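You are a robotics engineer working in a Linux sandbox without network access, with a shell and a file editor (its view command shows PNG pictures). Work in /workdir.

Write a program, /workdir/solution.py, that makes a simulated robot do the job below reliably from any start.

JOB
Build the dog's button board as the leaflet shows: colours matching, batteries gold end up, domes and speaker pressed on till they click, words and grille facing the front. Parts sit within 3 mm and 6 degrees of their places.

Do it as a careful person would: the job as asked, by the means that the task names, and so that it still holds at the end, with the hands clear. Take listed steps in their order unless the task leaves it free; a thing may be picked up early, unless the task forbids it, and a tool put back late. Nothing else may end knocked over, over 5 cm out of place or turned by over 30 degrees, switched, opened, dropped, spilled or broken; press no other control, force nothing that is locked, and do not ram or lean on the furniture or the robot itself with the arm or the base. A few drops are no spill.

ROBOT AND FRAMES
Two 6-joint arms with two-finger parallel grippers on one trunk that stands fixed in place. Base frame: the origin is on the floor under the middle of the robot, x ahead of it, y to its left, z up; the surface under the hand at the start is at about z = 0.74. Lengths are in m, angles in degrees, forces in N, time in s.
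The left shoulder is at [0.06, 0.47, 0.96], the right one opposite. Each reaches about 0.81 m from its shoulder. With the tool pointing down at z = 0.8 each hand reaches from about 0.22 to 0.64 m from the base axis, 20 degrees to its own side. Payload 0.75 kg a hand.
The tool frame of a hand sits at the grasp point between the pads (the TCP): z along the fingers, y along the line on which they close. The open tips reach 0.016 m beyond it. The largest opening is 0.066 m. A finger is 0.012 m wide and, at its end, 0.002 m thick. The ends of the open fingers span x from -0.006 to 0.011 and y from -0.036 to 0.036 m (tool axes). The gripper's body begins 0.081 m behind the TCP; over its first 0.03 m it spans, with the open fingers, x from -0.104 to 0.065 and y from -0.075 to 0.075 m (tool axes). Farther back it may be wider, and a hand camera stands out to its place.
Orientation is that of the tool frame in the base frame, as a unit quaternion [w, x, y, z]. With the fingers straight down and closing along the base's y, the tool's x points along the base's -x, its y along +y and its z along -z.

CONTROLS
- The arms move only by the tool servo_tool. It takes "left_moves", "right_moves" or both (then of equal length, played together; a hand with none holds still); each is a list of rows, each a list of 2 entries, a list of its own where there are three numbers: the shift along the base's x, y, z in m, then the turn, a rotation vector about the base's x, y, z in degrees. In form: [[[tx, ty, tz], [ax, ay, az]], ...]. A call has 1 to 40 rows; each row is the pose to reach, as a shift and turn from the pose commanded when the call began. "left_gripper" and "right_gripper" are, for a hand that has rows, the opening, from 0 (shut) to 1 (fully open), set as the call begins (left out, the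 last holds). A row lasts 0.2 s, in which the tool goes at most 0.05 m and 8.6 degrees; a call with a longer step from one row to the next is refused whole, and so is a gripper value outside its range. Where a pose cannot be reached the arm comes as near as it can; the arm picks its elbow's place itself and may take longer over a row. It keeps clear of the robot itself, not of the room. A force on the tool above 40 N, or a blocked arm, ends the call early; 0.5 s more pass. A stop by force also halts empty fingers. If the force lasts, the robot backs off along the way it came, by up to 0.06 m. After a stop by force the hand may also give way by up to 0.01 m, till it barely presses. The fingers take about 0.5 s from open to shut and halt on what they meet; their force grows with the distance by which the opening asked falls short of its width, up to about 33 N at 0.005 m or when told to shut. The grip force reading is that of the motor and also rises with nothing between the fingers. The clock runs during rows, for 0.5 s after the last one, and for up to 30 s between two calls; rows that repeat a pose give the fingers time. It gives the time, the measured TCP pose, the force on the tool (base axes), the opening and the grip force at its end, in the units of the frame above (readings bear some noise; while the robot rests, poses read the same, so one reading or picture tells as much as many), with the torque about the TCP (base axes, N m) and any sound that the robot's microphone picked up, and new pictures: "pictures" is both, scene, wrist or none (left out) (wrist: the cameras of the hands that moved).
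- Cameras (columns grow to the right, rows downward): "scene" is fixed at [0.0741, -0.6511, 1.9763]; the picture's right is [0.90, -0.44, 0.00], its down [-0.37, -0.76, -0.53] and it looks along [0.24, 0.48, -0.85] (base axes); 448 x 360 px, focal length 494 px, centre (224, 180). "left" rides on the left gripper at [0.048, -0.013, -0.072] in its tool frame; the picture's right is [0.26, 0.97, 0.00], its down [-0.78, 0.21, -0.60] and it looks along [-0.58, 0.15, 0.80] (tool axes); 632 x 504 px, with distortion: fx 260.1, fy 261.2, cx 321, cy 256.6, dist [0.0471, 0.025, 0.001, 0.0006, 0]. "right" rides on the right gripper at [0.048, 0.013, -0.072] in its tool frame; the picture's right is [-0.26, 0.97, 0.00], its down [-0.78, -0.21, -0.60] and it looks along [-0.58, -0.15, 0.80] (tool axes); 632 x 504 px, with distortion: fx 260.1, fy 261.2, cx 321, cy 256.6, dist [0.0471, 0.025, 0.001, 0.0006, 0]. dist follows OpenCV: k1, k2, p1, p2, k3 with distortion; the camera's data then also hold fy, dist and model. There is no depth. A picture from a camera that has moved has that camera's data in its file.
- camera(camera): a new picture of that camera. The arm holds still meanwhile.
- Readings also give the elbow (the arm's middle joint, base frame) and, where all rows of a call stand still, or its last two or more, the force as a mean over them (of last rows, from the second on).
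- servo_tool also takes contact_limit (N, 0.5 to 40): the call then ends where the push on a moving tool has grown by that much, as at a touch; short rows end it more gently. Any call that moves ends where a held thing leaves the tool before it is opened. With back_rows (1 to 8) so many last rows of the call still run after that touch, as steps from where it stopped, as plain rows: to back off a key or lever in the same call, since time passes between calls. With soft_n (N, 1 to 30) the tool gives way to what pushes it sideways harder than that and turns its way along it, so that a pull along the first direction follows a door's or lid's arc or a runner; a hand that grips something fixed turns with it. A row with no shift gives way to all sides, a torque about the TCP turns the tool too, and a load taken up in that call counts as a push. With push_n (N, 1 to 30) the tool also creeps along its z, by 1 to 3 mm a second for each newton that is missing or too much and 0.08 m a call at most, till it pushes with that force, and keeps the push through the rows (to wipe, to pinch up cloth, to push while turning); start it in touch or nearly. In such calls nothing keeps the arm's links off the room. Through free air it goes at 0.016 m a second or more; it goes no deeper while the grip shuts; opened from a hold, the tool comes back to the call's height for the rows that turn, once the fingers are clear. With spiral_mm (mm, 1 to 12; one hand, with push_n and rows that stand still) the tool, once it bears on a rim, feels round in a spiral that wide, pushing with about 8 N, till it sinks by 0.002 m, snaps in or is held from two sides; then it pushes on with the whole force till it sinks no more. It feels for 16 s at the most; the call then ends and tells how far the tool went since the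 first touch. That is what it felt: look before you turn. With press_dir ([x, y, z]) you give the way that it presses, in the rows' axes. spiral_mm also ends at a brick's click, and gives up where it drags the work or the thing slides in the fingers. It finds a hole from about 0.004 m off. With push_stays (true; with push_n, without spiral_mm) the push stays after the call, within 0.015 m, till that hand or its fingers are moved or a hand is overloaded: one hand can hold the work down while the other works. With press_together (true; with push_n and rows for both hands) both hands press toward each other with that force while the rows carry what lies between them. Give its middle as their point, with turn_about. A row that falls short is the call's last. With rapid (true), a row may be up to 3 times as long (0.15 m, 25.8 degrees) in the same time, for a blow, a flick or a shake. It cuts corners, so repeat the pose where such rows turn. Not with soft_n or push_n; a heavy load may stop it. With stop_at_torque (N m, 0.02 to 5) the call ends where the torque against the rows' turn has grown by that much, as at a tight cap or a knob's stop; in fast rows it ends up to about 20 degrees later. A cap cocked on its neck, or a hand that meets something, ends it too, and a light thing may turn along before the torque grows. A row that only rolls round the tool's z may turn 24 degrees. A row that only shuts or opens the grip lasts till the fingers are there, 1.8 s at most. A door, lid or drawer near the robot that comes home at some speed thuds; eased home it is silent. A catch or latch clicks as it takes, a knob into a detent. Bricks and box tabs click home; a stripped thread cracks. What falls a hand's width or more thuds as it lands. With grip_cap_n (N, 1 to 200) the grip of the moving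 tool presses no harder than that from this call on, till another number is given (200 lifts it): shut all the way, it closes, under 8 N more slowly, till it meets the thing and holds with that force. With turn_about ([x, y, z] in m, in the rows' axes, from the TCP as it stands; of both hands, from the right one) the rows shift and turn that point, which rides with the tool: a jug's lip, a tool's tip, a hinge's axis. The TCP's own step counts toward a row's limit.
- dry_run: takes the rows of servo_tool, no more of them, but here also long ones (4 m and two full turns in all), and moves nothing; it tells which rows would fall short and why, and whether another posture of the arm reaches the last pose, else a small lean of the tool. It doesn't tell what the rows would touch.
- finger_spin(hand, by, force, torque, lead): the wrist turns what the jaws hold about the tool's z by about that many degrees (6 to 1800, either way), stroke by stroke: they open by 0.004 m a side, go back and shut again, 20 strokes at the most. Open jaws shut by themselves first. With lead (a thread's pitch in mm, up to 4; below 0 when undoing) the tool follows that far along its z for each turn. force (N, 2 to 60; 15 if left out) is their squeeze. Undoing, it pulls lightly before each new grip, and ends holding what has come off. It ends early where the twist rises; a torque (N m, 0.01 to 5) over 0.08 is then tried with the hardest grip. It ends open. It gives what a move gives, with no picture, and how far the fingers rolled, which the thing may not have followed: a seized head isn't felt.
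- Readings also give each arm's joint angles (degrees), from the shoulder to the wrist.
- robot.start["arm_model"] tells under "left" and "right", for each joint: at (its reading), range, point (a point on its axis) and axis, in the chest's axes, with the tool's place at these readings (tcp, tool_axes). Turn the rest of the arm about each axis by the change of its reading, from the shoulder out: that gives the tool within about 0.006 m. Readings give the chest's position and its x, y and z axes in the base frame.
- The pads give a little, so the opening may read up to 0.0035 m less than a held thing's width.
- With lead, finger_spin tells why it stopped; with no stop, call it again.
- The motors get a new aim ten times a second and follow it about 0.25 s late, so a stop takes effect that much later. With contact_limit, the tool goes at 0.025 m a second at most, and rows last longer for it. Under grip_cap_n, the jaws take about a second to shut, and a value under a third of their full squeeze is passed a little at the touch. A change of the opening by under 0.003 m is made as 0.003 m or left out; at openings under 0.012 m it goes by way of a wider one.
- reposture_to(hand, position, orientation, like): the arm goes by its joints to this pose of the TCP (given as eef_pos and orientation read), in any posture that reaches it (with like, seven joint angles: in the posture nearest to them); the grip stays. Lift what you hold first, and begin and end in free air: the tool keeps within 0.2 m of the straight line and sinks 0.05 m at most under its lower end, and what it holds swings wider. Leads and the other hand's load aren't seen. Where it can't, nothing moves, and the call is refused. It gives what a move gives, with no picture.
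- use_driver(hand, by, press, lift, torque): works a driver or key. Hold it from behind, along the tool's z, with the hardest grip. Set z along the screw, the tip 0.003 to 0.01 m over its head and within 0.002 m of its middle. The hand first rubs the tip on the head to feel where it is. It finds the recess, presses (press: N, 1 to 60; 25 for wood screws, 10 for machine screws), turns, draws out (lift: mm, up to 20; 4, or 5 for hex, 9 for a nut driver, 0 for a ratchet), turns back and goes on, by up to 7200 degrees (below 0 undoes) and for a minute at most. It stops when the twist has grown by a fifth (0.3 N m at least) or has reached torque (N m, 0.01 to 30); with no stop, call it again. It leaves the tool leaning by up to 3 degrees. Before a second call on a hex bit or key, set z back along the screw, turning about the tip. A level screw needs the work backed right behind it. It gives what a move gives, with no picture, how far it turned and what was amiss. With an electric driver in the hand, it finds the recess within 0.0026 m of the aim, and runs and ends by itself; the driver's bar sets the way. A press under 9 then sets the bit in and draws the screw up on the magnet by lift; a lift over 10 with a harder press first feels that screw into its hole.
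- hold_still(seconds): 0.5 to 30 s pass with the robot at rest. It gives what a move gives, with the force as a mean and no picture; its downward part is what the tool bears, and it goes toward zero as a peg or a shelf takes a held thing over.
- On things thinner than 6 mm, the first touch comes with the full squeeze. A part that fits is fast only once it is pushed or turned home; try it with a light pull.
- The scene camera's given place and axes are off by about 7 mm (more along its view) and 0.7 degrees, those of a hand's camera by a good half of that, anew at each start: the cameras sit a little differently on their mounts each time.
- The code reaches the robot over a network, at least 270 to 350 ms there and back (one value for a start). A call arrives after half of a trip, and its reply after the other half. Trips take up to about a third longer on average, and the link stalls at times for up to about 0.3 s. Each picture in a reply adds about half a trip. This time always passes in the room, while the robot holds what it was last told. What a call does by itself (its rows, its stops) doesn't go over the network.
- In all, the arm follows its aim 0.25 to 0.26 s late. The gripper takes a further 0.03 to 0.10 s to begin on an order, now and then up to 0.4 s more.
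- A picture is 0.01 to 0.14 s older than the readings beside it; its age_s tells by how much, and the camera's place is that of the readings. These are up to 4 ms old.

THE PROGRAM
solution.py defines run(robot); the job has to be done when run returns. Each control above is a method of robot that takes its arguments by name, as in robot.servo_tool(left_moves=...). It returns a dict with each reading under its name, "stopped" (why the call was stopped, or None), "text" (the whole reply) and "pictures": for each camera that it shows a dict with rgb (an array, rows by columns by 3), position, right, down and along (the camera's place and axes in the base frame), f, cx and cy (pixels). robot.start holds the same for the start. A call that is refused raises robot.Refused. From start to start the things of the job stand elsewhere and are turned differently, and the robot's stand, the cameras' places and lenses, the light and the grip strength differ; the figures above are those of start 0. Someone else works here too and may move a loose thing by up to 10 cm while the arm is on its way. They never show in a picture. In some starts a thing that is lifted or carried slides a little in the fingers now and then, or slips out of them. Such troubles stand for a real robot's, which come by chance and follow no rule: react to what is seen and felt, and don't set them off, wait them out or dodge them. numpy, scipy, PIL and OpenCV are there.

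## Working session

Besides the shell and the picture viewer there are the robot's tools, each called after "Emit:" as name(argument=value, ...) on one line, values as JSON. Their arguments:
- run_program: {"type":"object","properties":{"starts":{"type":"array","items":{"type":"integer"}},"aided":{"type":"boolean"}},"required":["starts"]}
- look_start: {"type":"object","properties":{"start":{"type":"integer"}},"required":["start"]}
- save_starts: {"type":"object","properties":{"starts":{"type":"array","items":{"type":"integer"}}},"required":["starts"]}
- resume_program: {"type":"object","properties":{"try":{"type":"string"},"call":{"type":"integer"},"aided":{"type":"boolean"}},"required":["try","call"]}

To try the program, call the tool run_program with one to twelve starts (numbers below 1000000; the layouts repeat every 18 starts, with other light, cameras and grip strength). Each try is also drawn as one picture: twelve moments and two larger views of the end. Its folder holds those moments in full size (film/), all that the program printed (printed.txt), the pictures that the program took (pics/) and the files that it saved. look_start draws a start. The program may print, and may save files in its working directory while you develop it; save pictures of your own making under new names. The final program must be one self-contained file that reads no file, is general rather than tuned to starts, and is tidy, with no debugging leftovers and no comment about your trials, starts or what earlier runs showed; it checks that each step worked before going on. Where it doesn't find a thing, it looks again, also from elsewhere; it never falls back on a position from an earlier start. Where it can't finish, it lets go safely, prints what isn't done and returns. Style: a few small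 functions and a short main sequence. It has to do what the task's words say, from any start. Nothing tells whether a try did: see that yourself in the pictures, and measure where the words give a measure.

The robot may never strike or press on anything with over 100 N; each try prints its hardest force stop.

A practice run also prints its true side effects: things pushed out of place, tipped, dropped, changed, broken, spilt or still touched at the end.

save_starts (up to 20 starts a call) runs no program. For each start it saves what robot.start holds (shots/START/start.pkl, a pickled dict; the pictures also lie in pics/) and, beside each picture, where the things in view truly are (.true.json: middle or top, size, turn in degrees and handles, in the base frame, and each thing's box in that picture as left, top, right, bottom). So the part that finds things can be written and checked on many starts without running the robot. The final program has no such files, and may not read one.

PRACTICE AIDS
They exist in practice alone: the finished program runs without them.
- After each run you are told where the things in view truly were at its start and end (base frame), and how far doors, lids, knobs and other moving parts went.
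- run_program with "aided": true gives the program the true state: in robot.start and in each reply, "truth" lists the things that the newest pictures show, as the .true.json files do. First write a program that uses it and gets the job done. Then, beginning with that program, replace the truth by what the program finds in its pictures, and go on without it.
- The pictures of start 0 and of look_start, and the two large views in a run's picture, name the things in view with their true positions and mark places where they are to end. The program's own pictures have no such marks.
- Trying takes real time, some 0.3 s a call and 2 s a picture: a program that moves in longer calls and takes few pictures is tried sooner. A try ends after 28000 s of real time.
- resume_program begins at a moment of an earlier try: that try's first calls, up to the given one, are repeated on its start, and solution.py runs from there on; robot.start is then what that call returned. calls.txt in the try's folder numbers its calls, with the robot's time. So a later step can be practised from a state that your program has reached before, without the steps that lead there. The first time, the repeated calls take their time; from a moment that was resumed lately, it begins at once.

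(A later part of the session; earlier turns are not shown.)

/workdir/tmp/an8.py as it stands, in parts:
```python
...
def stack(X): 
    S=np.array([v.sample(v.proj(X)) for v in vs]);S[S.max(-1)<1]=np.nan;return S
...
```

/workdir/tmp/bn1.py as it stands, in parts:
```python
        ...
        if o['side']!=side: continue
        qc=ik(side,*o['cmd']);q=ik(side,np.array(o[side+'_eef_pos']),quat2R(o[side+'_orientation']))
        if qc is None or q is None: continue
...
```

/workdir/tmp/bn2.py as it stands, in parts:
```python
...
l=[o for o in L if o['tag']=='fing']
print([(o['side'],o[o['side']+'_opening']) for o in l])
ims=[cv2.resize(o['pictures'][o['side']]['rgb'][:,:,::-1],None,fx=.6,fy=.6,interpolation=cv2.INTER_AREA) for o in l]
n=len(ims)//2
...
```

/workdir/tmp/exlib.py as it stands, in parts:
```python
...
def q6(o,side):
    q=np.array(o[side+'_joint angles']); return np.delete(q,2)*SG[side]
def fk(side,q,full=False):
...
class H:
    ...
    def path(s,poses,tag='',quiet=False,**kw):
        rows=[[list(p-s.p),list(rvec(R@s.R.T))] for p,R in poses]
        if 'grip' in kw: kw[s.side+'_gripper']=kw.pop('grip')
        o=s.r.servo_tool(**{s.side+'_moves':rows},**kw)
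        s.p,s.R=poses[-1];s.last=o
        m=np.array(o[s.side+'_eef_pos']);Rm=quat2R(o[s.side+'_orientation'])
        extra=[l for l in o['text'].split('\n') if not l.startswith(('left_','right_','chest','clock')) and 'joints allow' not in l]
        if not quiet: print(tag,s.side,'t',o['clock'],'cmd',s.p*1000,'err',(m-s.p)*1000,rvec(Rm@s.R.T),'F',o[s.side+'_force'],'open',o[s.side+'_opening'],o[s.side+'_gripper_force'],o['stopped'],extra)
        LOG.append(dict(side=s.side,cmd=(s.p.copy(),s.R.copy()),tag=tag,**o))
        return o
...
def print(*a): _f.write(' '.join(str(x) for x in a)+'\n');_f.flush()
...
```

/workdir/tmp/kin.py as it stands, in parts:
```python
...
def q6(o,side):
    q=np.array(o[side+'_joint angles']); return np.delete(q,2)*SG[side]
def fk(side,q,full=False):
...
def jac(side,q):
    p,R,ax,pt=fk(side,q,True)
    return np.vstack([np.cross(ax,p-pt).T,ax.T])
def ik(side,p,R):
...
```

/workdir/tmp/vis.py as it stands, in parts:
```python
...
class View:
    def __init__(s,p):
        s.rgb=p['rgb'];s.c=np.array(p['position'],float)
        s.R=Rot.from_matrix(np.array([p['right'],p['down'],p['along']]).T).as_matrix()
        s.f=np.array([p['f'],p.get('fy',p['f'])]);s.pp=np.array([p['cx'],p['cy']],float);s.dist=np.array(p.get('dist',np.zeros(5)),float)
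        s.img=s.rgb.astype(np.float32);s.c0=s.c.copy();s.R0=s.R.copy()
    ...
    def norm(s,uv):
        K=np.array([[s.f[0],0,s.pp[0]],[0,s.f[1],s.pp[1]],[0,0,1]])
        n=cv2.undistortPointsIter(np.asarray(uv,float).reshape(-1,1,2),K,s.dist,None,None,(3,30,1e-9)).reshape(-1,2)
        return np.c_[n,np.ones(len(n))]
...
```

```bash
cd /workdir && cat runs/007_start0/dbg.txt
```

```text
[420.  80. 820.] 0 [-47.3  44.4  67.7   0.   67.9  -0.3]
[-0.8  0.6 -3.3  0.   0.5  0.1] [-1.4  0.7 -2.6  0.   0.5  0.1] [-1.7  0.7 -3.3  0.   0.5  0.1]
[-1.1 -0.4 -4.2 -0.   0.6  0.1] [-2.  -0.2 -2.8  0.   0.5  0.1] [-2.  -0.3 -3.4  0.   0.5  0.1]
[-2.1 -0.5 -3.3  0.   0.5 -0.1] [-2.6 -0.6 -2.8  0.   0.5 -0.1] [-2.4 -0.5 -2.4  0.   0.5 -0. ]
[-1.4 -0.2 -3.1  0.   0.5  0.1] [-0.9 -0.2 -2.8 -0.   0.6  0.1] [-1.6 -0.3 -3.6  0.   0.5  0.1]
[-0.8  1.  -2.5  0.   0.5 -0.1] [-1.3  1.1 -3.2  0.   0.5 -0.1] [-1.4  0.8 -3.6  0.   0.5 -0. ]
[-1.5 -0.5 -4.6  0.   0.5 -0. ] [-2.4 -0.5 -3.9 -0.   0.4 -0. ] [-3.1 -0.6 -5.3  0.   0.8 -0. ]
[-2.3  1.4 -3.3  0.   0.5 -0. ] [-1.7  1.4 -3.2  0.   0.5 -0. ] [-1.3  1.5 -3.4  0.   0.5 -0. ]
  step [-0.5 -2.1 -1. ] [-1.1 -1.7 -1.7] [-1.9  1.8 -4.1 -0.   0.6 -0. ]
  step [-0.2 -0.9 -1. ] [-0.1 -0.9 -0.8] [-1.8  1.9 -3.9 -0.   0.6 -0. ]
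  step [-0.7  1.5 -1. ] [-1.2 -0.3 -2. ] [-2.3  0.1 -4.9 -0.1  0.7 -0. ]
  step [-1.6  1.3 -1. ] [-2.1  0.4 -3.2] [-2.7 -0.7 -7.1 -0.   0.9 -0. ]
  step [-1.1 -0.4 -1. ] [-1.5  0.  -1.8] [-3.1 -0.3 -7.9 -0.1  1.  -0. ]
  step [ 0.8  1.1 -1. ] [ 0.1  0.5 -0.3] [-3.9 -0.9 -7.2 -0.1  1.   0.1]
  step [ 0.3 -1.8 -1. ] [ 0.9  0.1 -0.2] [-3.2  1.  -6.4  0.   0.8  0.1]
  step [-0.7 -0.3 -1. ] [ 0.   0.  -0.3] [-2.5  1.2 -5.7  0.   0.8  0.1]
[470.   0. 820.] 18 [-48.9  52.4  54.1  -0.   55.5   0.1]
[-1.8  0.2 -5.7  0.   0.8 -0.1] [-3.   0.  -5.1  0.   0.8 -0.1] [-3.9  0.1 -7.4 -0.   1.2 -0.1]
[-1.9 -1.1 -4.9  0.1  1.   0. ] [-2.6 -1.4 -7.2  0.   1.1  0. ] [-2.5 -0.9 -6.7  0.   1.1  0. ]
[-2.2 -0.8 -4.9 -0.   0.8  0. ] [-2.3 -0.7 -4.5 -0.   0.8  0. ] [-2.9 -0.6 -4.8 -0.   0.8  0. ]
[-1.5  0.2 -5.1 -0.   0.8  0. ] [-1.2  0.1 -5.7 -0.   0.8  0. ] [-3.1  0.2 -7.4  0.   1.1  0. ]
[-2.2 -0.4 -4.   0.1  0.9  0. ] [-2.4 -0.4 -5.1  0.1  0.9  0. ] [-2.8 -0.4 -4.6  0.1  0.9  0. ]
[-1.2 -0.1 -4.5  0.   0.8 -0.1] [-1.6 -0.2 -4.9 -0.   0.9 -0.1] [-1.7 -0.  -4.9  0.   0.8 -0.1]
[-2.3 -0.8 -5.   0.1  0.9  0. ] [-2.4 -0.3 -5.1  0.1  0.9  0. ] [-3.3 -0.4 -6.3  0.1  1.2  0. ]
  step [ 0.6 -0.  -1. ] [ 0.6  0.2 -1. ] [-3.4 -0.2 -6.3  0.1  1.1  0. ]
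  step [-0.8  3.6 -1. ] [-0.3  2.7 -2. ] [-2.9 -1.2 -7.3  0.1  1.1  0. ]
  step [ 0.3  3.3 -1. ] [ 0.5  3.9 -0.7] [-2.7 -0.6 -7.   0.1  1.   0. ]
  step [ 1.7 -0.8 -1. ] [-1.1  0.2 -4.3] [ -5.6   0.4 -10.3   0.1   1.4   0. ]
  step [-0.7  0.6 -1. ] [ 0.1 -0.2 -0.7] [ -4.8  -0.4 -10.    0.1   1.4   0. ]
  step [-1.7 -1.1 -1. ] [ 0.1  0.2 -1.2] [ -3.    0.9 -10.2   0.2   1.3   0. ]
  step [-0.4  1.2 -1. ] [-0.6  0.2 -2. ] [ -3.3  -0.1 -11.2   0.2   1.3   0. ]
  step [-0.4 -2.  -1. ] [-0.4 -0.  -0.7] [ -3.3   1.8 -10.9   0.2   1.3   0. ]
[490. -70. 820.] 33 [-51.6  60.   43.5   0.4  43.4  -0.8]
[-2.9  0.9 -6.9  0.1  0.7 -0. ] [ -4.5   0.9 -11.6   0.2   1.2  -0.1] [ -4.1   0.8 -10.4   0.    1.1   0. ]
[-1.6  0.4 -6.8  0.1  0.7 -0. ] [-2.   0.5 -7.3  0.1  0.7 -0. ] [-2.1  0.2 -6.7  0.   0.6 -0. ]
[-3.1  1.4 -8.2  0.1  1.  -0. ] [-3.3  1.  -8.6  0.   0.8 -0. ] [ -4.2   1.  -10.6   0.1   1.3  -0.1]
[-2.7 -1.1 -7.2  0.1  0.7 -0. ] [ -3.8  -0.6 -10.6   0.2   1.2  -0.1] [ -3.6  -0.6 -10.1   0.    1.1   0. ]
[-2.2  0.7 -6.8  0.1  0.7 -0. ] [-2.5  0.9 -7.9  0.1  0.7 -0. ] [-3.   0.7 -9.2  0.1  0.7 -0. ]
[-2.  -0.1 -6.   0.1  0.7 -0. ] [-2.2 -0.2 -6.3  0.1  0.7 -0. ] [-2.5 -0.1 -5.9  0.1  0.7 -0. ]
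[-2.9  0.1 -8.7  0.1  1.  -0. ] [-2.8  0.3 -6.3  0.1  0.7 -0. ] [-3.8  0.1 -8.7  0.1  0.9 -0. ]
  step [ 3.3  0.9 -1. ] [ 2.1 -0.1 -4.4] [ -4.9  -0.8 -12.1   0.    1.1   0. ]
  step [-1.7  0.1 -1. ] [-1.2  0.2 -3.4] [ -4.4  -0.7 -14.5   0.1   1.3  -0.1]
  step [-2.3  1.9 -1. ] [-4.5  1.2 -9.7] [ -6.6  -1.5 -23.2   0.1   2.1   0. ]
  step [ 0.9 -0.4 -1. ] [-0.1  0.2 -0.3] [ -7.6  -0.9 -22.5   0.1   2.1   0. ]
  step [ 0.9 -1.5 -1. ] [-0.1  0.1  0.1] [ -8.6   0.6 -21.4   0.1   2.1   0. ]
  step [-1.9 -0.9 -1. ] [-0.5  0.2 -1.6] [ -7.1   1.8 -22.    0.1   2.1   0. ]
  step [-1.   1.9 -1. ] [-0.1 -0.1 -0.5] [ -6.2  -0.2 -21.5   0.1   1.9  -0. ]
  step [-2.7  0.7 -1. ] [-1.1 -0.  -1.5] [ -4.6  -1.  -22.    0.4   1.5  -0.4]
above left t 145.9 cmd [330. 180. 800.] err [-2.8  0.9  0.3] [ 0.2  0.2 -0.2] F [0.0, -1.1, 2.1] open 0.0 26.0 None []
touch 149.6 [328.6 181.5 756.4] [1.2, -0.8, 3.8] stopped in row 14 (left hand): the force on the tool changed by as much as was asked; the commanded pose now lies on the row's line, as far along as the tool got ["stopped in row 14 (left hand): the force on the tool changed by as much as was asked; the commanded pose now lies on the row's line, as far along as the tool got"]
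zero 151.0 [327.6 182.9 756.4] [-1.4, 0.9, 0.5] None []
down2 152.0 [327.6 182.8 756.4] [0.5, -2.0, 0.5] None []
down2 153.0 [327.9 182.6 756.3] [-0.1, 2.2, 4.5] None []
down2 154.0 [327.9 182.6 756.3] [-0.9, 1.9, 8.5] None []
down2 155.0 [328.  182.6 756.2] [-2.8, 3.3, 15.6] None []
down2 156.0 [328.1 182.6 756.1] [-5.0, 5.7, 21.5] None []
down2 157.0 [328.1 182.6 756.1] [-4.9, 6.2, 24.3] None []
down2 158.0 [328.1 182.7 756.1] [-7.9, 9.6, 29.2] None []
down2 159.0 [328.1 182.7 756.1] [-9.0, 10.8, 31.0] None []
up 160.6 [324.4 186.5 806.7] [-0.5, 0.7, -4.6] None []
down 162.2 [329.4 181.  784.7] [1.0, -1.1, 2.2] None []
push 167.1 [329.4 180.9 756.4] [-2.0, 2.7, 14.6] None []
zero 168.5 [329.4 180.9 756.4] [-0.5, 2.1, 15.3] None []
push 173.3 [329.6 180.9 756.2] [-6.8, 7.2, 26.5] None []
zero 174.7 [329.6 181.  756.3] [-6.9, 7.1, 26.4] None []
up 176.3 [324.  187.  801.7] [-0.1, 0.6, -4.3] None []
down 178.1 [329.9 180.7 769.3] [0.8, -1.9, 1.8] None []
spiral 196.3 [329.6 181.2 756.3] [-1.7, -2.7, 16.6] None ['the left tool went since the first touch: [-0.0002, 0.0, 0.0]']
up 197.9 [325.8 189.9 786.4] [2.4, -1.9, -3.8] None []
```

```bash
cd /workdir
mkdir -p src && cat > tmp/bn3.py <<'E'
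import sys;sys.path.insert(0,'tmp')
from kin import *
import pickle
np.set_printoptions(precision=2,suppress=True,linewidth=200)
# sag / play against reach, with the unknown first command fitted
for st in (0,3,11,13):
  L=pickle.load(open(f'runs/003_start{st}/log.pkl','rb'))
  for side in('left','right'):
    rows=[];prev=None
    for o in L:
        if o['side']!=side: continue
        qc=ik(side,*o['cmd']);q=q6(o,side)
        if qc is None: continue
        if prev is not None and o['tag']=='cal':
            p,R,ax,pt=fk(side,q,True)
            e,w=pt[2],pt[3];s=pt[1]
            ms=[(0.79,s+(e-s)*0.69,1),(0.32,e+(w-e)*0.35,2),(0.41,e+(w-e)*0.84,3),(0.115,w+R[:,2]*0.047,4),(0.6,w+R[:,2]*0.105-R[:,0]*0.028,5)]
            g=np.array([sum(ax[j]@np.cross(c-pt[j],[0,0,-9.81*m]) for m,c,l in ms if l>=j) for j in range(6)])
            rows.append((q-qc,np.sign(qc-prev),g,np.linalg.inv(np.radians(jac(side,q))*np.r_[[1000]*3,[57.3]*3][:,None]),np.abs(qc-prev)))
        prev=qc
    A=[];b=[]
    for e,d,g,Ji,m in rows:
        for j in range(6):
            if m[j]<3: continue
            a=np.zeros(6+18);a[:6]=Ji[j];a[6+j]=g[j];a[12+j]=d[j];a[18+j]=d[j]*abs(g[j]);A.append(a);b.append(e[j])
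    A=np.array(A);b=np.array(b);x=np.linalg.solve(A.T@A+1e-3*np.eye(24),A.T@b)
    print(st,side,'sag/Nm',x[6:12],'play',x[12:18],'play/Nm',x[18:],'rms',np.std(b-A@x).round(2))
g=np.array([r[2] for r in rows]);print(g.min(0),g.max(0))
E
python3 tmp/bn3.py
```

```text
0 left sag/Nm [ 0.    0.31 -0.31 -0.88  0.75  2.11] play [-0.21 -0.88 -1.21 -0.66  0.01  0.18] play/Nm [ 0.   -0.04  0.2   0.63 -2.07 -2.85] rms 0.82
0 right sag/Nm [ 0.    0.17 -0.16 -8.43 -2.38  8.77] play [-0.17  0.11  1.78  0.15  0.03  0.52] play/Nm [  0.    -0.17  -0.64  -7.78  -1.42 -22.37] rms 1.0
3 left sag/Nm [ 0.    0.19  0.18 -1.77  1.36  5.79] play [-0.08 -0.66 -0.85 -0.16 -0.11 -0.11] play/Nm [ 0.   -0.05  0.13 -2.11  0.49 -5.31] rms 0.51
3 right sag/Nm [ 0.    0.22 -0.09 -0.16 -0.67 -5.66] play [-0.11  0.32  3.   -0.18 -0.18 -0.17] play/Nm [ 0.   -0.2  -1.    0.83  0.83  2.55] rms 0.67
11 left sag/Nm [ 0.    0.04  0.45 -1.91  1.16 -7.12] play [-0.07  1.21  1.1  -0.23 -0.2   0.01] play/Nm [  0.    -0.31  -0.52  -1.77  -0.1  -14.79] rms 0.81
11 right sag/Nm [ 0.    0.31 -0.12 -4.59 -0.84 13.64] play [-0.18 -0.55 -0.57  0.09 -0.2   0.33] play/Nm [  0.    -0.08   0.1   -6.89   0.88 -32.9 ] rms 0.8
13 left sag/Nm [ 0.    0.26 -0.37 -2.59  0.03  3.98] play [-0.1  -0.91  1.57 -0.13  0.25  0.15] play/Nm [ 0.   -0.03 -0.6   0.16 -2.33  3.72] rms 0.75
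13 right sag/Nm [ 0.    0.29  0.06 -1.74 -3.14  8.72] play [-0.17 -0.95  1.89 -0.35  0.34  0.05] play/Nm [ 0.   -0.05 -0.69 -0.71 -2.02 -5.38] rms 0.7
[ 0.    3.59  2.94 -0.53 -0.19 -0.09] [0.   9.06 3.72 0.42 0.53 0.1 ]
```

```bash
cd /workdir && cat > src/a_geom.py <<'E'
"""Build the dog's button board: six bases, six batteries, six domes, then the speaker.

Lengths are in mm, angles in degrees, and poses are 4x4 matrices in the robot's base frame.
"""
from dataclasses import dataclass
from itertools import product

import cv2
import numpy as np
from numpy.linalg import inv, norm
from scipy.optimize import least_squares
from scipy.spatial.transform import Rotation


class Trouble(Exception):
    """A step could not be done."""


# ---------------------------------------------------------------- geometry

X, Y, Z = range(3)


def shift(x=0.0, y=0.0, z=0.0):
    offset = np.stack(np.broadcast_arrays(x, y, z), -1)
    pose = np.tile(np.eye(4), offset.shape[:-1] + (1, 1))
    pose[..., :3, 3] = offset
    return pose


def turn(axis, degrees):
    angle = np.radians(degrees)
    i, j = (axis + 1) % 3, (axis + 2) % 3
    pose = np.tile(np.eye(4), np.shape(angle) + (1, 1))
    pose[..., i, i] = pose[..., j, j] = np.cos(angle)
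    pose[..., j, i], pose[..., i, j] = np.sin(angle), -np.sin(angle)
    return pose


def nudge(v):
    """The pose made of a shift v[:3] and a rotation vector v[3:]."""
    pose = np.eye(4)
    pose[:3, :3], pose[:3, 3] = cv2.Rodrigues(np.radians(v[3:]))[0], v[:3]
    return pose


def gap(start, end):
    """Shift and rotation vector, in base axes, that take one pose to another."""
    rotation = Rotation.from_matrix(end[:3, :3] @ start[:3, :3].T)
    return np.r_[end[:3, 3] - start[:3, 3], rotation.as_rotvec(degrees=True)]


def moved(pose, v):
    """The pose shifted by v[:3] and turned about its own origin by v[3:], in base axes."""
    return shift(*pose[:3, 3]) @ nudge(v) @ shift(*-pose[:3, 3]) @ pose


def apply(pose, points):
    return points @ np.swapaxes(pose[..., :3, :3], -1, -2) + pose[..., None, :3, 3]


def bearing(v):
    return np.degrees(np.arctan2(v[..., 1], v[..., 0]))


def wrap(degrees):
    return (degrees + 180) % 360 - 180


def downward(azimuth, tilt, roll=0.0):
    """Fingers down, their tips leaning by tilt towards the azimuth."""
    return turn(Z, azimuth) @ turn(Y, -tilt) @ turn(X, roll) @ turn(Y, 180)


def rings(*radius_height):
    a = np.linspace(0, 2 * np.pi, 48, endpoint=False)
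    return np.vstack([np.c_[r * np.cos(a), r * np.sin(a), np.full(48, z)] for r, z in radius_height])


def block(xs, ys, zs, step):
    axes = [np.linspace(a, b, 1 + int(np.ceil(abs(b - a) / step))) for a, b in (xs, ys, zs)]
    return np.array(list(product(*axes)))


def solve(misses, spread):
    """The correction, expected within spread, that best explains misses of about 1 and outliers."""
    spread = np.asarray(spread, float)
    free = np.diag(spread)[:, spread > 0]

    def cost(u):
        miss = misses(free @ u)
        return np.r_[np.sign(miss) * np.sqrt(np.log1p(miss ** 2)), u]

    return free @ least_squares(cost, np.zeros(free.shape[1]), method="lm", ftol=1e-4).x


E
cat > src/b_arm.py <<'E'
# ---------------------------------------------------------------- the arms

UPPER_ARM, FOREARM, HAND = (60.0, 0.0, 300.0), 300.0, 199.7
LOWEST, HIGHEST = np.array([[-170, -95, 30, -165, 12, -168], [170, 66, 165, 165, 118, 168]])
MOUNTS = {"left": [48.3, -12.75, -73.93, -31.11, -23.96, 72.45],
          "right": [48.35, 12.75, -71.48, -25.65, -33.39, 100.81]}
JOINT_SIGNS = {"left": [-1, 1, 1, -1, 1, -1], "right": [1] * 6}
PLAY = np.array([0.12, 1.0, 0.3, 0.1, 0.15, 0.1])   # a joint rests this far short of its command
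SAG = 0.0025                                        # the shoulder sinks this much per mm of reach
OPEN = 66.0


class Arm:
    """One arm. Its joint angles q are as read; `errors` turns them into true poses."""

    def __init__(self, robot, side):
        self.robot, self.side = robot, side
        self.shoulder = np.array([60.0, 470.0 if side == "left" else -470.0, 960.0])
        self.mount = nudge(MOUNTS[side])
        self.errors = np.zeros(12)      # six joint offsets, then the camera's place on its mount
        self.read(robot.start)
        self.command, self.leads = self.forward(self.q), np.zeros(6)

    def forward(self, q):
        q = np.moveaxis(q, -1, 0)
        return (shift(*self.shoulder) @ turn(Z, q[0]) @ turn(Y, q[1]) @ shift(*UPPER_ARM)
                @ turn(Y, q[2]) @ shift(z=FOREARM) @ turn(Z, q[3]) @ turn(Y, q[4])
                @ turn(Z, q[5]) @ shift(z=HAND))

    def joints(self, pose):
        """Joint readings at which the tool truly has this pose; NaN where it is out of reach."""
        wrist = pose[..., :3, 3] - HAND * pose[..., :3, 2] - self.shoulder
        upper, crank = norm(UPPER_ARM), np.arctan2(UPPER_ARM[0], UPPER_ARM[2])
        cosine = ((wrist ** 2).sum(-1) - upper ** 2 - FOREARM ** 2) / (2 * upper * FOREARM)
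        bend = np.arccos(np.clip(cosine, -1, 1))
        lean = np.arctan2(norm(wrist[..., :2], axis=-1), wrist[..., 2]) - crank
        lean = lean - np.arctan2(FOREARM * np.sin(bend), upper + FOREARM * np.cos(bend))
        waist, shoulder, elbow = bearing(wrist), np.degrees(lean), np.degrees(bend + crank)
        m = turn(Y, -shoulder - elbow) @ turn(Z, -waist) @ pose
        q = np.stack([waist, shoulder, elbow, bearing(m[..., :2, 2]),
                      np.degrees(np.arccos(np.clip(m[..., 2, 2], -1, 1))),
                      bearing(m[..., 2, :2] * [-1, 1])], -1)
        within = ((q > LOWEST) & (q < HIGHEST)).all(-1, keepdims=True)
        return np.where(within, q - self.errors[:6], np.nan)

    def tool(self, q=None):
        return self.forward((self.q if q is None else q) + self.errors[:6])

    def camera(self, q, errors):
        return self.forward(q + errors[:6]) @ moved(self.mount, errors[6:])

    def heading(self, point):
        return bearing(point[..., :2] - self.shoulder[:2])

    def sharpen(self, pose, precision):
        """Refine the coarsely read joint angles by a finer reading of the tool's pose."""
        here = self.forward(self.q)
        slopes = np.array([gap(here, self.forward(self.q + d)) for d in 0.01 * np.eye(6)]).T * 100
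        weighted = slopes.T / np.repeat(precision, 3) ** 2
        self.q = self.q + np.linalg.solve(weighted @ slopes + np.eye(6) / 0.05 ** 2,
                                          weighted @ gap(here, pose))

    def read(self, reply):
        side = self.side
        self.q = np.delete(reply[side + "_joint angles"], 2) * JOINT_SIGNS[side]
        pose = shift(*1000 * np.array(reply[side + "_eef_pos"]))
        pose[:3, :3] = Rotation.from_quat(np.roll(reply[side + "_orientation"], -1)).as_matrix()
        self.sharpen(pose, (0.25, 0.06))
        self.opening = 1000 * reply[side + "_opening"]
        self.force = np.array(reply[side + "_force"])
        self.reply = reply

    def send(self, poses, opening=None, **options):
        """Command these poses in turn. Returns why the call was stopped, or None."""
        rows = []
        for pose in poses:
            last = rows[-1] if rows else self.command
            step = gap(last, pose)
            count = 1 + int(max(norm(step[:3]) / 46, norm(step[3:]) / 8))
            rows += [moved(last, step * (k + 1) / count) for k in range(count)]
        if opening is not None:
            options[self.side + "_gripper"] = min(opening / OPEN, 1.0)
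        for first in range(0, len(rows), 40):
            batch = rows[first:first + 40]
            steps = [gap(self.command, pose) for pose in batch]
            options[self.side + "_moves"] = [[list(s[:3] / 1000), list(s[3:])] for s in steps]
            self.read(self.robot.servo_tool(**options))
            if self.reply["stopped"]:
                here = self.forward(self.q)
                self.command = min(batch, key=lambda pose: norm(gap(pose, here)))
                return self.reply["stopped"]
            self.command = batch[-1]
        return None

    def aims(self, path):
        """Commands that make the joints follow a path in spite of their sag and play."""
        steps = np.diff(np.vstack([self.q, path]), axis=0)
        aims = []
        for q, step in zip(path, steps):
            self.leads = np.clip(self.leads + step / 0.15, -1, 1)
            aims.append(q + PLAY * self.leads)
            aims[-1][1] -= SAG * norm(self.forward(q)[:2, 3] - self.shoulder[:2])
        return self.forward(np.array(aims))

    def path(self, start, end, step=30.0):
        """Poses from start to end, with the wrist on a straight line."""
        ends = []
        for pose in (start, end):
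            wrist = pose[:3, 3] - HAND * pose[:3, 2]
            upright = turn(Z, -self.heading(wrist)) @ pose @ turn(Y, 180)
            angles = Rotation.from_matrix(upright[:3, :3]).as_euler("ZYX", degrees=True)
            ends.append(np.r_[wrist, angles[0] + self.heading(wrist), -angles[1], angles[2]])
        change = ends[1] - ends[0]
        count = 1 + int(max(norm(gap(start, end)[:3]), 5 * norm(change[3:])) / step)
        v = np.linspace(ends[0], ends[1], count + 1)[1:].T
        return shift(*v[:3]) @ downward(*v[3:]) @ shift(z=HAND)

    def move(self, *stops, step=30.0, **options):
        """Go through true tool poses."""
        legs = [self.path(a, b, step) for a, b in zip((self.tool(),) + stops, stops)]
        path = self.joints(np.concatenate(legs))
        if np.isnan(path[-1]).any():
            raise Trouble("a place is out of reach")
        return self.send(self.aims(path[~np.isnan(path[:, 0])]), **options)

    def reset(self):
        """In free air: make the command known again after a call that chose its own."""
        pose = self.aims([self.q])[0]
        quaternion = np.roll(Rotation.from_matrix(pose[:3, :3]).as_quat(), 1)
        self.read(self.robot.reposture_to(
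            hand=self.side, position=list(pose[:3, 3] / 1000), orientation=list(quaternion),
            like=list(self.reply[self.side + "_joint angles"])))
        self.command = pose

    def grip(self, opening):
        return self.send([self.command] * 4, opening)


E
cat > src/c_vision.py <<'E'
# ---------------------------------------------------------------- pictures

HUES = {"red": (357, 13), "orange": (22, 11), "yellow": (51, 13), "green": (135, 35),
        "blue": (214, 19), "purple": (272, 27), "gold": (37, 14)}       # middle, half width
COLOURS = list(HUES)[:6]


def fingers(opening):
    """Points of the two fingers in the tool frame."""
    sections = [(16, -3, 8, 3), (8, -6, 11, 5), (0, -9, 13, 8), (-10, -13, 16, 13),
                (-20, -18, 19, 18), (-32, -24, 22, 24), (-45, -30, 25, 28), (-60, -30, 25, 31)]
    finger = np.vstack([block((back, front), (opening / 2, opening / 2 + thick), (z, z), 14)
                        for z, back, front, thick in sections])
    return finger, finger * [1, -1, 1]


def tint(rgb, colour):
    """How strongly pixels show a colour."""
    if colour == "white":
        return rgb.min(-1)
    hue, saturation, value = np.moveaxis(cv2.cvtColor(rgb, cv2.COLOR_RGB2HSV), -1, 0)
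    middle, width = HUES[colour]
    return saturation * value * np.clip((width + 2 - abs(wrap(hue - middle))) / 4, 0, 1)


class Shot:
    """A picture from a hand camera, scaled so that the grey of the room reads 1."""

    def __init__(self, arm, picture):
        read = shift(*1000 * np.array(picture["position"]))
        read[:3, :3] = np.array([picture["right"], picture["down"], picture["along"]]).T
        arm.sharpen(read @ inv(arm.mount), (0.1, 0.02))
        self.arm, self.q, self.opening = arm, arm.q, arm.opening
        self.focal = np.array([picture["f"], picture["fy"]])
        self.centre = np.array([picture["cx"], picture["cy"]])
        self.distortion = np.array(picture["dist"], float)
        self.rgb = picture["rgb"].astype(np.float32)
        self.place()
        self.clear = np.zeros(self.rgb.shape[:2], np.uint8)
        self.clear[4:-4, 4:-4] = 1
        for finger in fingers(self.opening):
            hull = cv2.convexHull(self.project(apply(arm.tool(), finger)).astype(np.int32))
            cv2.fillConvexPoly(self.clear, hull, 0)
        pixels = self.rgb[self.clear > 0][::7]
        grey = pixels[np.ptp(pixels, axis=1) < 0.2 * pixels.max(1)]
        self.rgb /= np.median(grey, axis=0)

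    def place(self):
        self.pose = self.arm.camera(self.q, self.arm.errors)

    def project(self, points, pose=None):
        pose = self.pose if pose is None else pose
        local = (points - pose[:3, 3]) @ pose[:3, :3]
        xy = local[..., :2] / np.maximum(local[..., 2:], 1.0)
        k1, k2, p1, p2, _ = self.distortion
        r2 = np.minimum((xy ** 2).sum(-1, keepdims=True), 4.0)
        near = np.clip(xy, -2, 2)
        return self.centre + self.focal * (
            xy * (1 + k1 * r2 + k2 * r2 ** 2) + 2 * near * (near @ [[p2], [p1]]) + r2 * [p2, p1])

    def rays(self, pixels):
        matrix = np.diag([*self.focal, 1.0])
        matrix[:2, 2] = self.centre
        xy = cv2.undistortPoints(np.reshape(pixels, (-1, 1, 2)).astype(float), matrix, self.distortion)
        return np.c_[xy[:, 0], np.ones(len(xy))] @ self.pose[:3, :3].T

    def ground(self, pixels, z):
        """Where the pixels' rays meet the level z."""
        rays, eye = self.rays(pixels), self.pose[:3, 3]
        return eye + rays * (z - eye[2]) / np.minimum(rays[:, 2:], -1e-3)

    def sample(self, pixels, image=None):
        pixels = pixels.astype(np.float32)
        return cv2.remap(self.rgb if image is None else image, pixels[..., 0], pixels[..., 1],
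                         cv2.INTER_LINEAR)

    def sees(self, points):
        return self.sample(self.project(points)[None], self.clear)[0] > 0

    def blobs(self, colour, z):
        """Middle and narrow width, on the level z, of each patch of a colour."""
        mask = (tint(self.rgb, colour) > 0.3 * self.rgb.max(-1) + 0.06) & (self.clear > 0)
        contours = cv2.findContours(mask.astype(np.uint8), cv2.RETR_EXTERNAL, cv2.CHAIN_APPROX_NONE)[0]
        for contour in contours:
            if cv2.contourArea(contour) > 20:
                middle, sides, _ = cv2.minAreaRect(self.ground(contour, z)[:, :2].astype(np.float32))
                yield np.array([*middle, z]), min(sides), max(sides)

    def outline(self, points):
        """Points spaced round the silhouette of a convex body, and their outward normals."""
        pixels = self.project(points)
        hull = cv2.convexHull(pixels.astype(np.float32), returnPoints=False)[:, 0]
        hull = np.r_[hull, hull[0]]
        length = np.r_[0, np.cumsum(norm(np.diff(pixels[hull], axis=0), axis=1))]
        along = np.linspace(0, length[-1], 56, endpoint=False)
        here, ahead = (np.column_stack([np.interp(along + d, length, c) for c in points[hull].T])
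                       for d in (0.1, 0.6))
        tangents = self.project(ahead) - self.project(here)
        return here, tangents[:, ::-1] * [1, -1] / (norm(tangents, axis=1, keepdims=True) + 1e-9)

    def edges(self, points, normals, colour, reach):
        """Pixels near the points where a colour ends along the normals, and which were found."""
        steps = np.arange(-reach - 2, reach + 2.1, 0.5)
        pixels = self.project(points)
        lines = pixels[:, None] + steps[:, None] * normals[:, None]
        sideways = normals[:, None, ::-1] * [1, -1]
        level = tint(sum(self.sample(lines + k * sideways) for k in (-1, 0, 1)) / 3, colour)
        drop = level[:, 2:-6] - level[:, 6:-2]
        ends = level[:, 8:] < (0.85 if colour == "white" else 0.5) * level[:, :-8]
        best = np.clip((drop * ends).argmax(1), 1, drop.shape[1] - 2)
        before, peak, after = (drop[np.arange(len(best)), best + k] for k in (-1, 0, 1))
        offset = steps[4 + best] + 0.25 * (after - before) / np.maximum(2 * peak - before - after, 1e-6)
        found = (peak > 0.05) & (peak >= before) & (peak >= after) & ends[np.arange(len(best)), best]
        return pixels + offset[:, None] * normals, found


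def snap(arm):
    return Shot(arm, arm.robot.camera(camera=arm.side)["pictures"][arm.side])


E
cat > tmp/t1.py <<'E'
import sys,pickle;sys.path.insert(0,'tmp')
exec(open('src/a_geom.py').read()+open('src/b_arm.py').read()+open('src/c_vision.py').read())
L=pickle.load(open('runs/003_start0/log.pkl','rb'))
class R: pass
ims=[]
for o in [o for o in L if o['tag']=='fing']:
    r=R();r.start=o;a=Arm(r,o['side']);q=a.q
    s=Shot(a,o['pictures'][o['side']])
    print(np.round(a.q-q,2),np.round(a.joints(a.tool())-a.q,3))
    im=np.clip(s.rgb*100,0,255);im[s.clear==0,0]+=70
    ims.append(cv2.resize(np.clip(im,0,255).astype(np.uint8)[:,:,::-1],None,fx=.6,fy=.6,interpolation=cv2.INTER_AREA))
cv2.imwrite('tmp/a.png',np.vstack([np.hstack(ims[:5]),np.hstack(ims[6:11])]))
E
python3 tmp/t1.py
```

```text
[-0.06 -0.08  0.1   0.02 -0.08 -0.19] [ 0.  0. -0. -0.  0.  0.]
[-0.04 -0.07  0.06  0.03 -0.09 -0.15] [ 0. -0.  0. -0.  0.  0.]
[-0.06 -0.07  0.11  0.03 -0.08 -0.17] [ 0.  0.  0. -0. -0.  0.]
[-0.05 -0.06  0.11  0.02 -0.11 -0.17] [ 0.  0. -0.  0. -0. -0.]
[-0.03 -0.08  0.09  0.   -0.11 -0.16] [ 0.  0. -0. -0.  0. -0.]
[-0.06 -0.07  0.1   0.04 -0.1  -0.15] [ 0.  0. -0.  0.  0.  0.]
[-0.05 -0.06  0.08  0.03 -0.03 -0.1 ] [ 0. -0. -0. -0.  0.  0.]
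[-0.03 -0.05  0.09  0.03 -0.09 -0.13] [ 0.  0. -0.  0. -0.  0.]
[-0.01 -0.06  0.07  0.   -0.07 -0.15] [ 0.  0.  0.  0. -0.  0.]
[-0.03 -0.02  0.07  0.   -0.09 -0.1 ] [ 0.  0.  0. -0. -0. -0.]
[-0.01 -0.04  0.1  -0.02 -0.08 -0.12] [ 0. -0. -0. -0.  0. -0.]
[-0.01 -0.03  0.08 -0.02 -0.05 -0.11] [-0.  0. -0. -0.  0. -0.]
```

View /workdir/tmp/a.png

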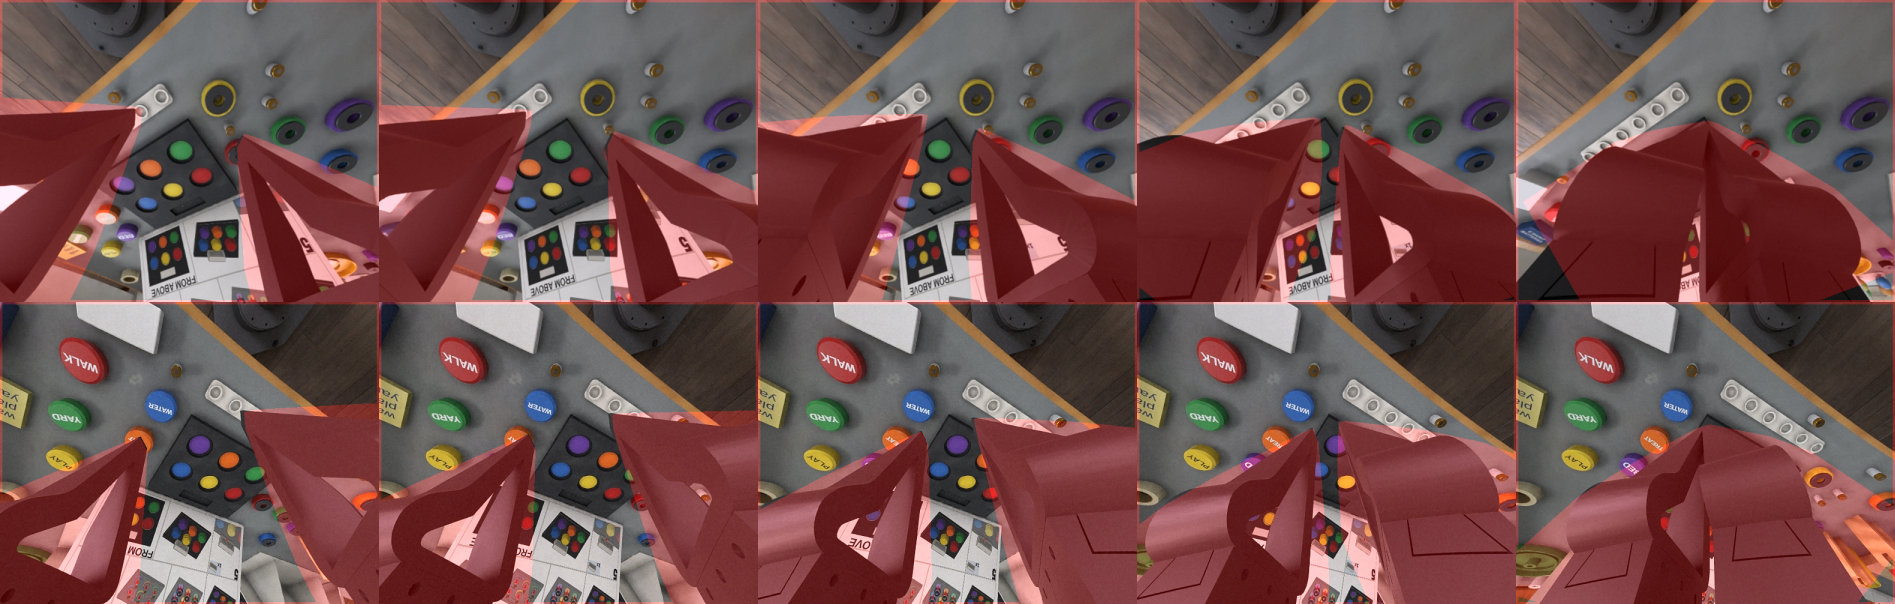

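```bash
cd /workdir && cat > tmp/t2.py <<'E'
import sys,pickle;sys.path.insert(0,'tmp')
exec(open('src/a_geom.py').read()+open('src/b_arm.py').read()+open('src/c_vision.py').read())
np.set_printoptions(precision=3,suppress=True,linewidth=200)
class R: pass
for st in (0,3,11,13):
  L=pickle.load(open(f'runs/003_start{st}/log.pkl','rb'))
  for side in('left','right'):
    M=[];D=[];M2=[]
    for o in [o for o in L if o['tag']=='cal' and o['side']==side]:
        r=R();r.start=o;a=Arm(r,side);p=o['pictures'][side]
        read = shift(*1000 * np.array(p["position"]));read[:3, :3] = np.array([p["right"], p["down"], p["along"]]).T
        pose = shift(*1000 * np.array(o[side + "_eef_pos"]));pose[:3, :3] = Rotation.from_quat(np.roll(o[side + "_orientation"], -1)).as_matrix()
        q0=np.delete(o[side + "_joint angles"], 2) * JOINT_SIGNS[side]
        M.append(gap(np.eye(4),inv(pose)@read));M2.append(gap(np.eye(4),inv(a.forward(q0))@read));D.append(gap(np.eye(4),inv(a.forward(q0))@pose))
    print(st,side,np.mean(M,0),np.std(M,0),'| viaq',np.mean(M2,0),np.std(M2,0))
    print('     fk-vs-pose',np.mean(D,0),np.std(D,0))
  del L
E
python3 tmp/t2.py
```

```text
0 left [ 47.966 -12.915 -73.735 -31.188 -23.935  72.345] [0.422 0.469 0.21  0.049 0.059 0.042] | viaq [ 48.071 -13.018 -73.913 -31.238 -23.948  72.295] [0.557 0.452 0.253 0.066 0.044 0.056]
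     fk-vs-pose [ 0.059 -0.043 -0.218 -0.017 -0.045 -0.046] [0.357 0.436 0.268 0.07  0.056 0.061]
0 right [ 48.653  12.659 -71.555 -25.728 -33.337 100.704] [0.4   0.386 0.232 0.071 0.045 0.054] | viaq [ 48.734  12.79  -71.716 -25.757 -33.371 100.74 ] [0.417 0.535 0.312 0.054 0.053 0.051]
     fk-vs-pose [ 0.044  0.104 -0.191 -0.006 -0.037  0.041] [0.379 0.365 0.281 0.071 0.053 0.069]
3 left [ 48.214 -13.007 -73.58  -31.11  -23.977  72.465] [0.296 0.191 0.161 0.05  0.056 0.037] | viaq [ 48.537 -13.019 -73.668 -31.134 -24.015  72.409] [0.308 0.369 0.297 0.047 0.045 0.039]
     fk-vs-pose [ 0.269  0.002 -0.125  0.017 -0.049 -0.042] [0.258 0.366 0.3   0.055 0.065 0.062]
3 right [ 48.618  12.575 -71.784 -25.69  -33.354 100.841] [0.326 0.278 0.188 0.059 0.047 0.049] | viaq [ 48.811  12.707 -72.024 -25.713 -33.426 100.871] [0.393 0.472 0.377 0.046 0.055 0.044]
     fk-vs-pose [ 0.137  0.065 -0.29   0.022 -0.054  0.048] [0.236 0.283 0.307 0.052 0.059 0.055]
11 left [ 48.146 -12.797 -74.13  -31.126 -24.06   72.505] [0.451 0.391 0.214 0.085 0.061 0.041] | viaq [ 48.291 -12.945 -74.357 -31.144 -24.083  72.442] [0.563 0.469 0.305 0.067 0.061 0.049]
     fk-vs-pose [ 0.11  -0.123 -0.254  0.016 -0.036 -0.053] [0.295 0.34  0.272 0.068 0.064 0.053]
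11 right [ 48.59   13.217 -71.447 -25.639 -33.371 100.912] [0.446 0.357 0.243 0.061 0.061 0.05 ] | viaq [ 48.695  13.423 -71.609 -25.682 -33.41  100.941] [0.58  0.498 0.322 0.053 0.049 0.051]
     fk-vs-pose [ 0.051  0.187 -0.203 -0.008 -0.05   0.034] [0.344 0.329 0.305 0.051 0.053 0.076]
13 left [ 48.231 -12.758 -73.739 -31.18  -23.991  72.398] [0.425 0.341 0.158 0.055 0.066 0.037] | viaq [ 48.479 -12.786 -73.912 -31.221 -24.026  72.351] [0.441 0.466 0.233 0.055 0.046 0.031]
     fk-vs-pose [ 0.185  0.001 -0.22   0.001 -0.055 -0.036] [0.253 0.352 0.242 0.055 0.05  0.042]
13 right [ 48.535  12.886 -71.73  -25.662 -33.361 100.745] [0.306 0.433 0.206 0.068 0.06  0.045] | viaq [ 48.696  12.974 -72.01  -25.697 -33.428 100.791] [0.373 0.564 0.273 0.06  0.051 0.041]
     fk-vs-pose [ 0.101  0.028 -0.332  0.008 -0.059  0.059] [0.236 0.32  0.252 0.07  0.061 0.063]
```

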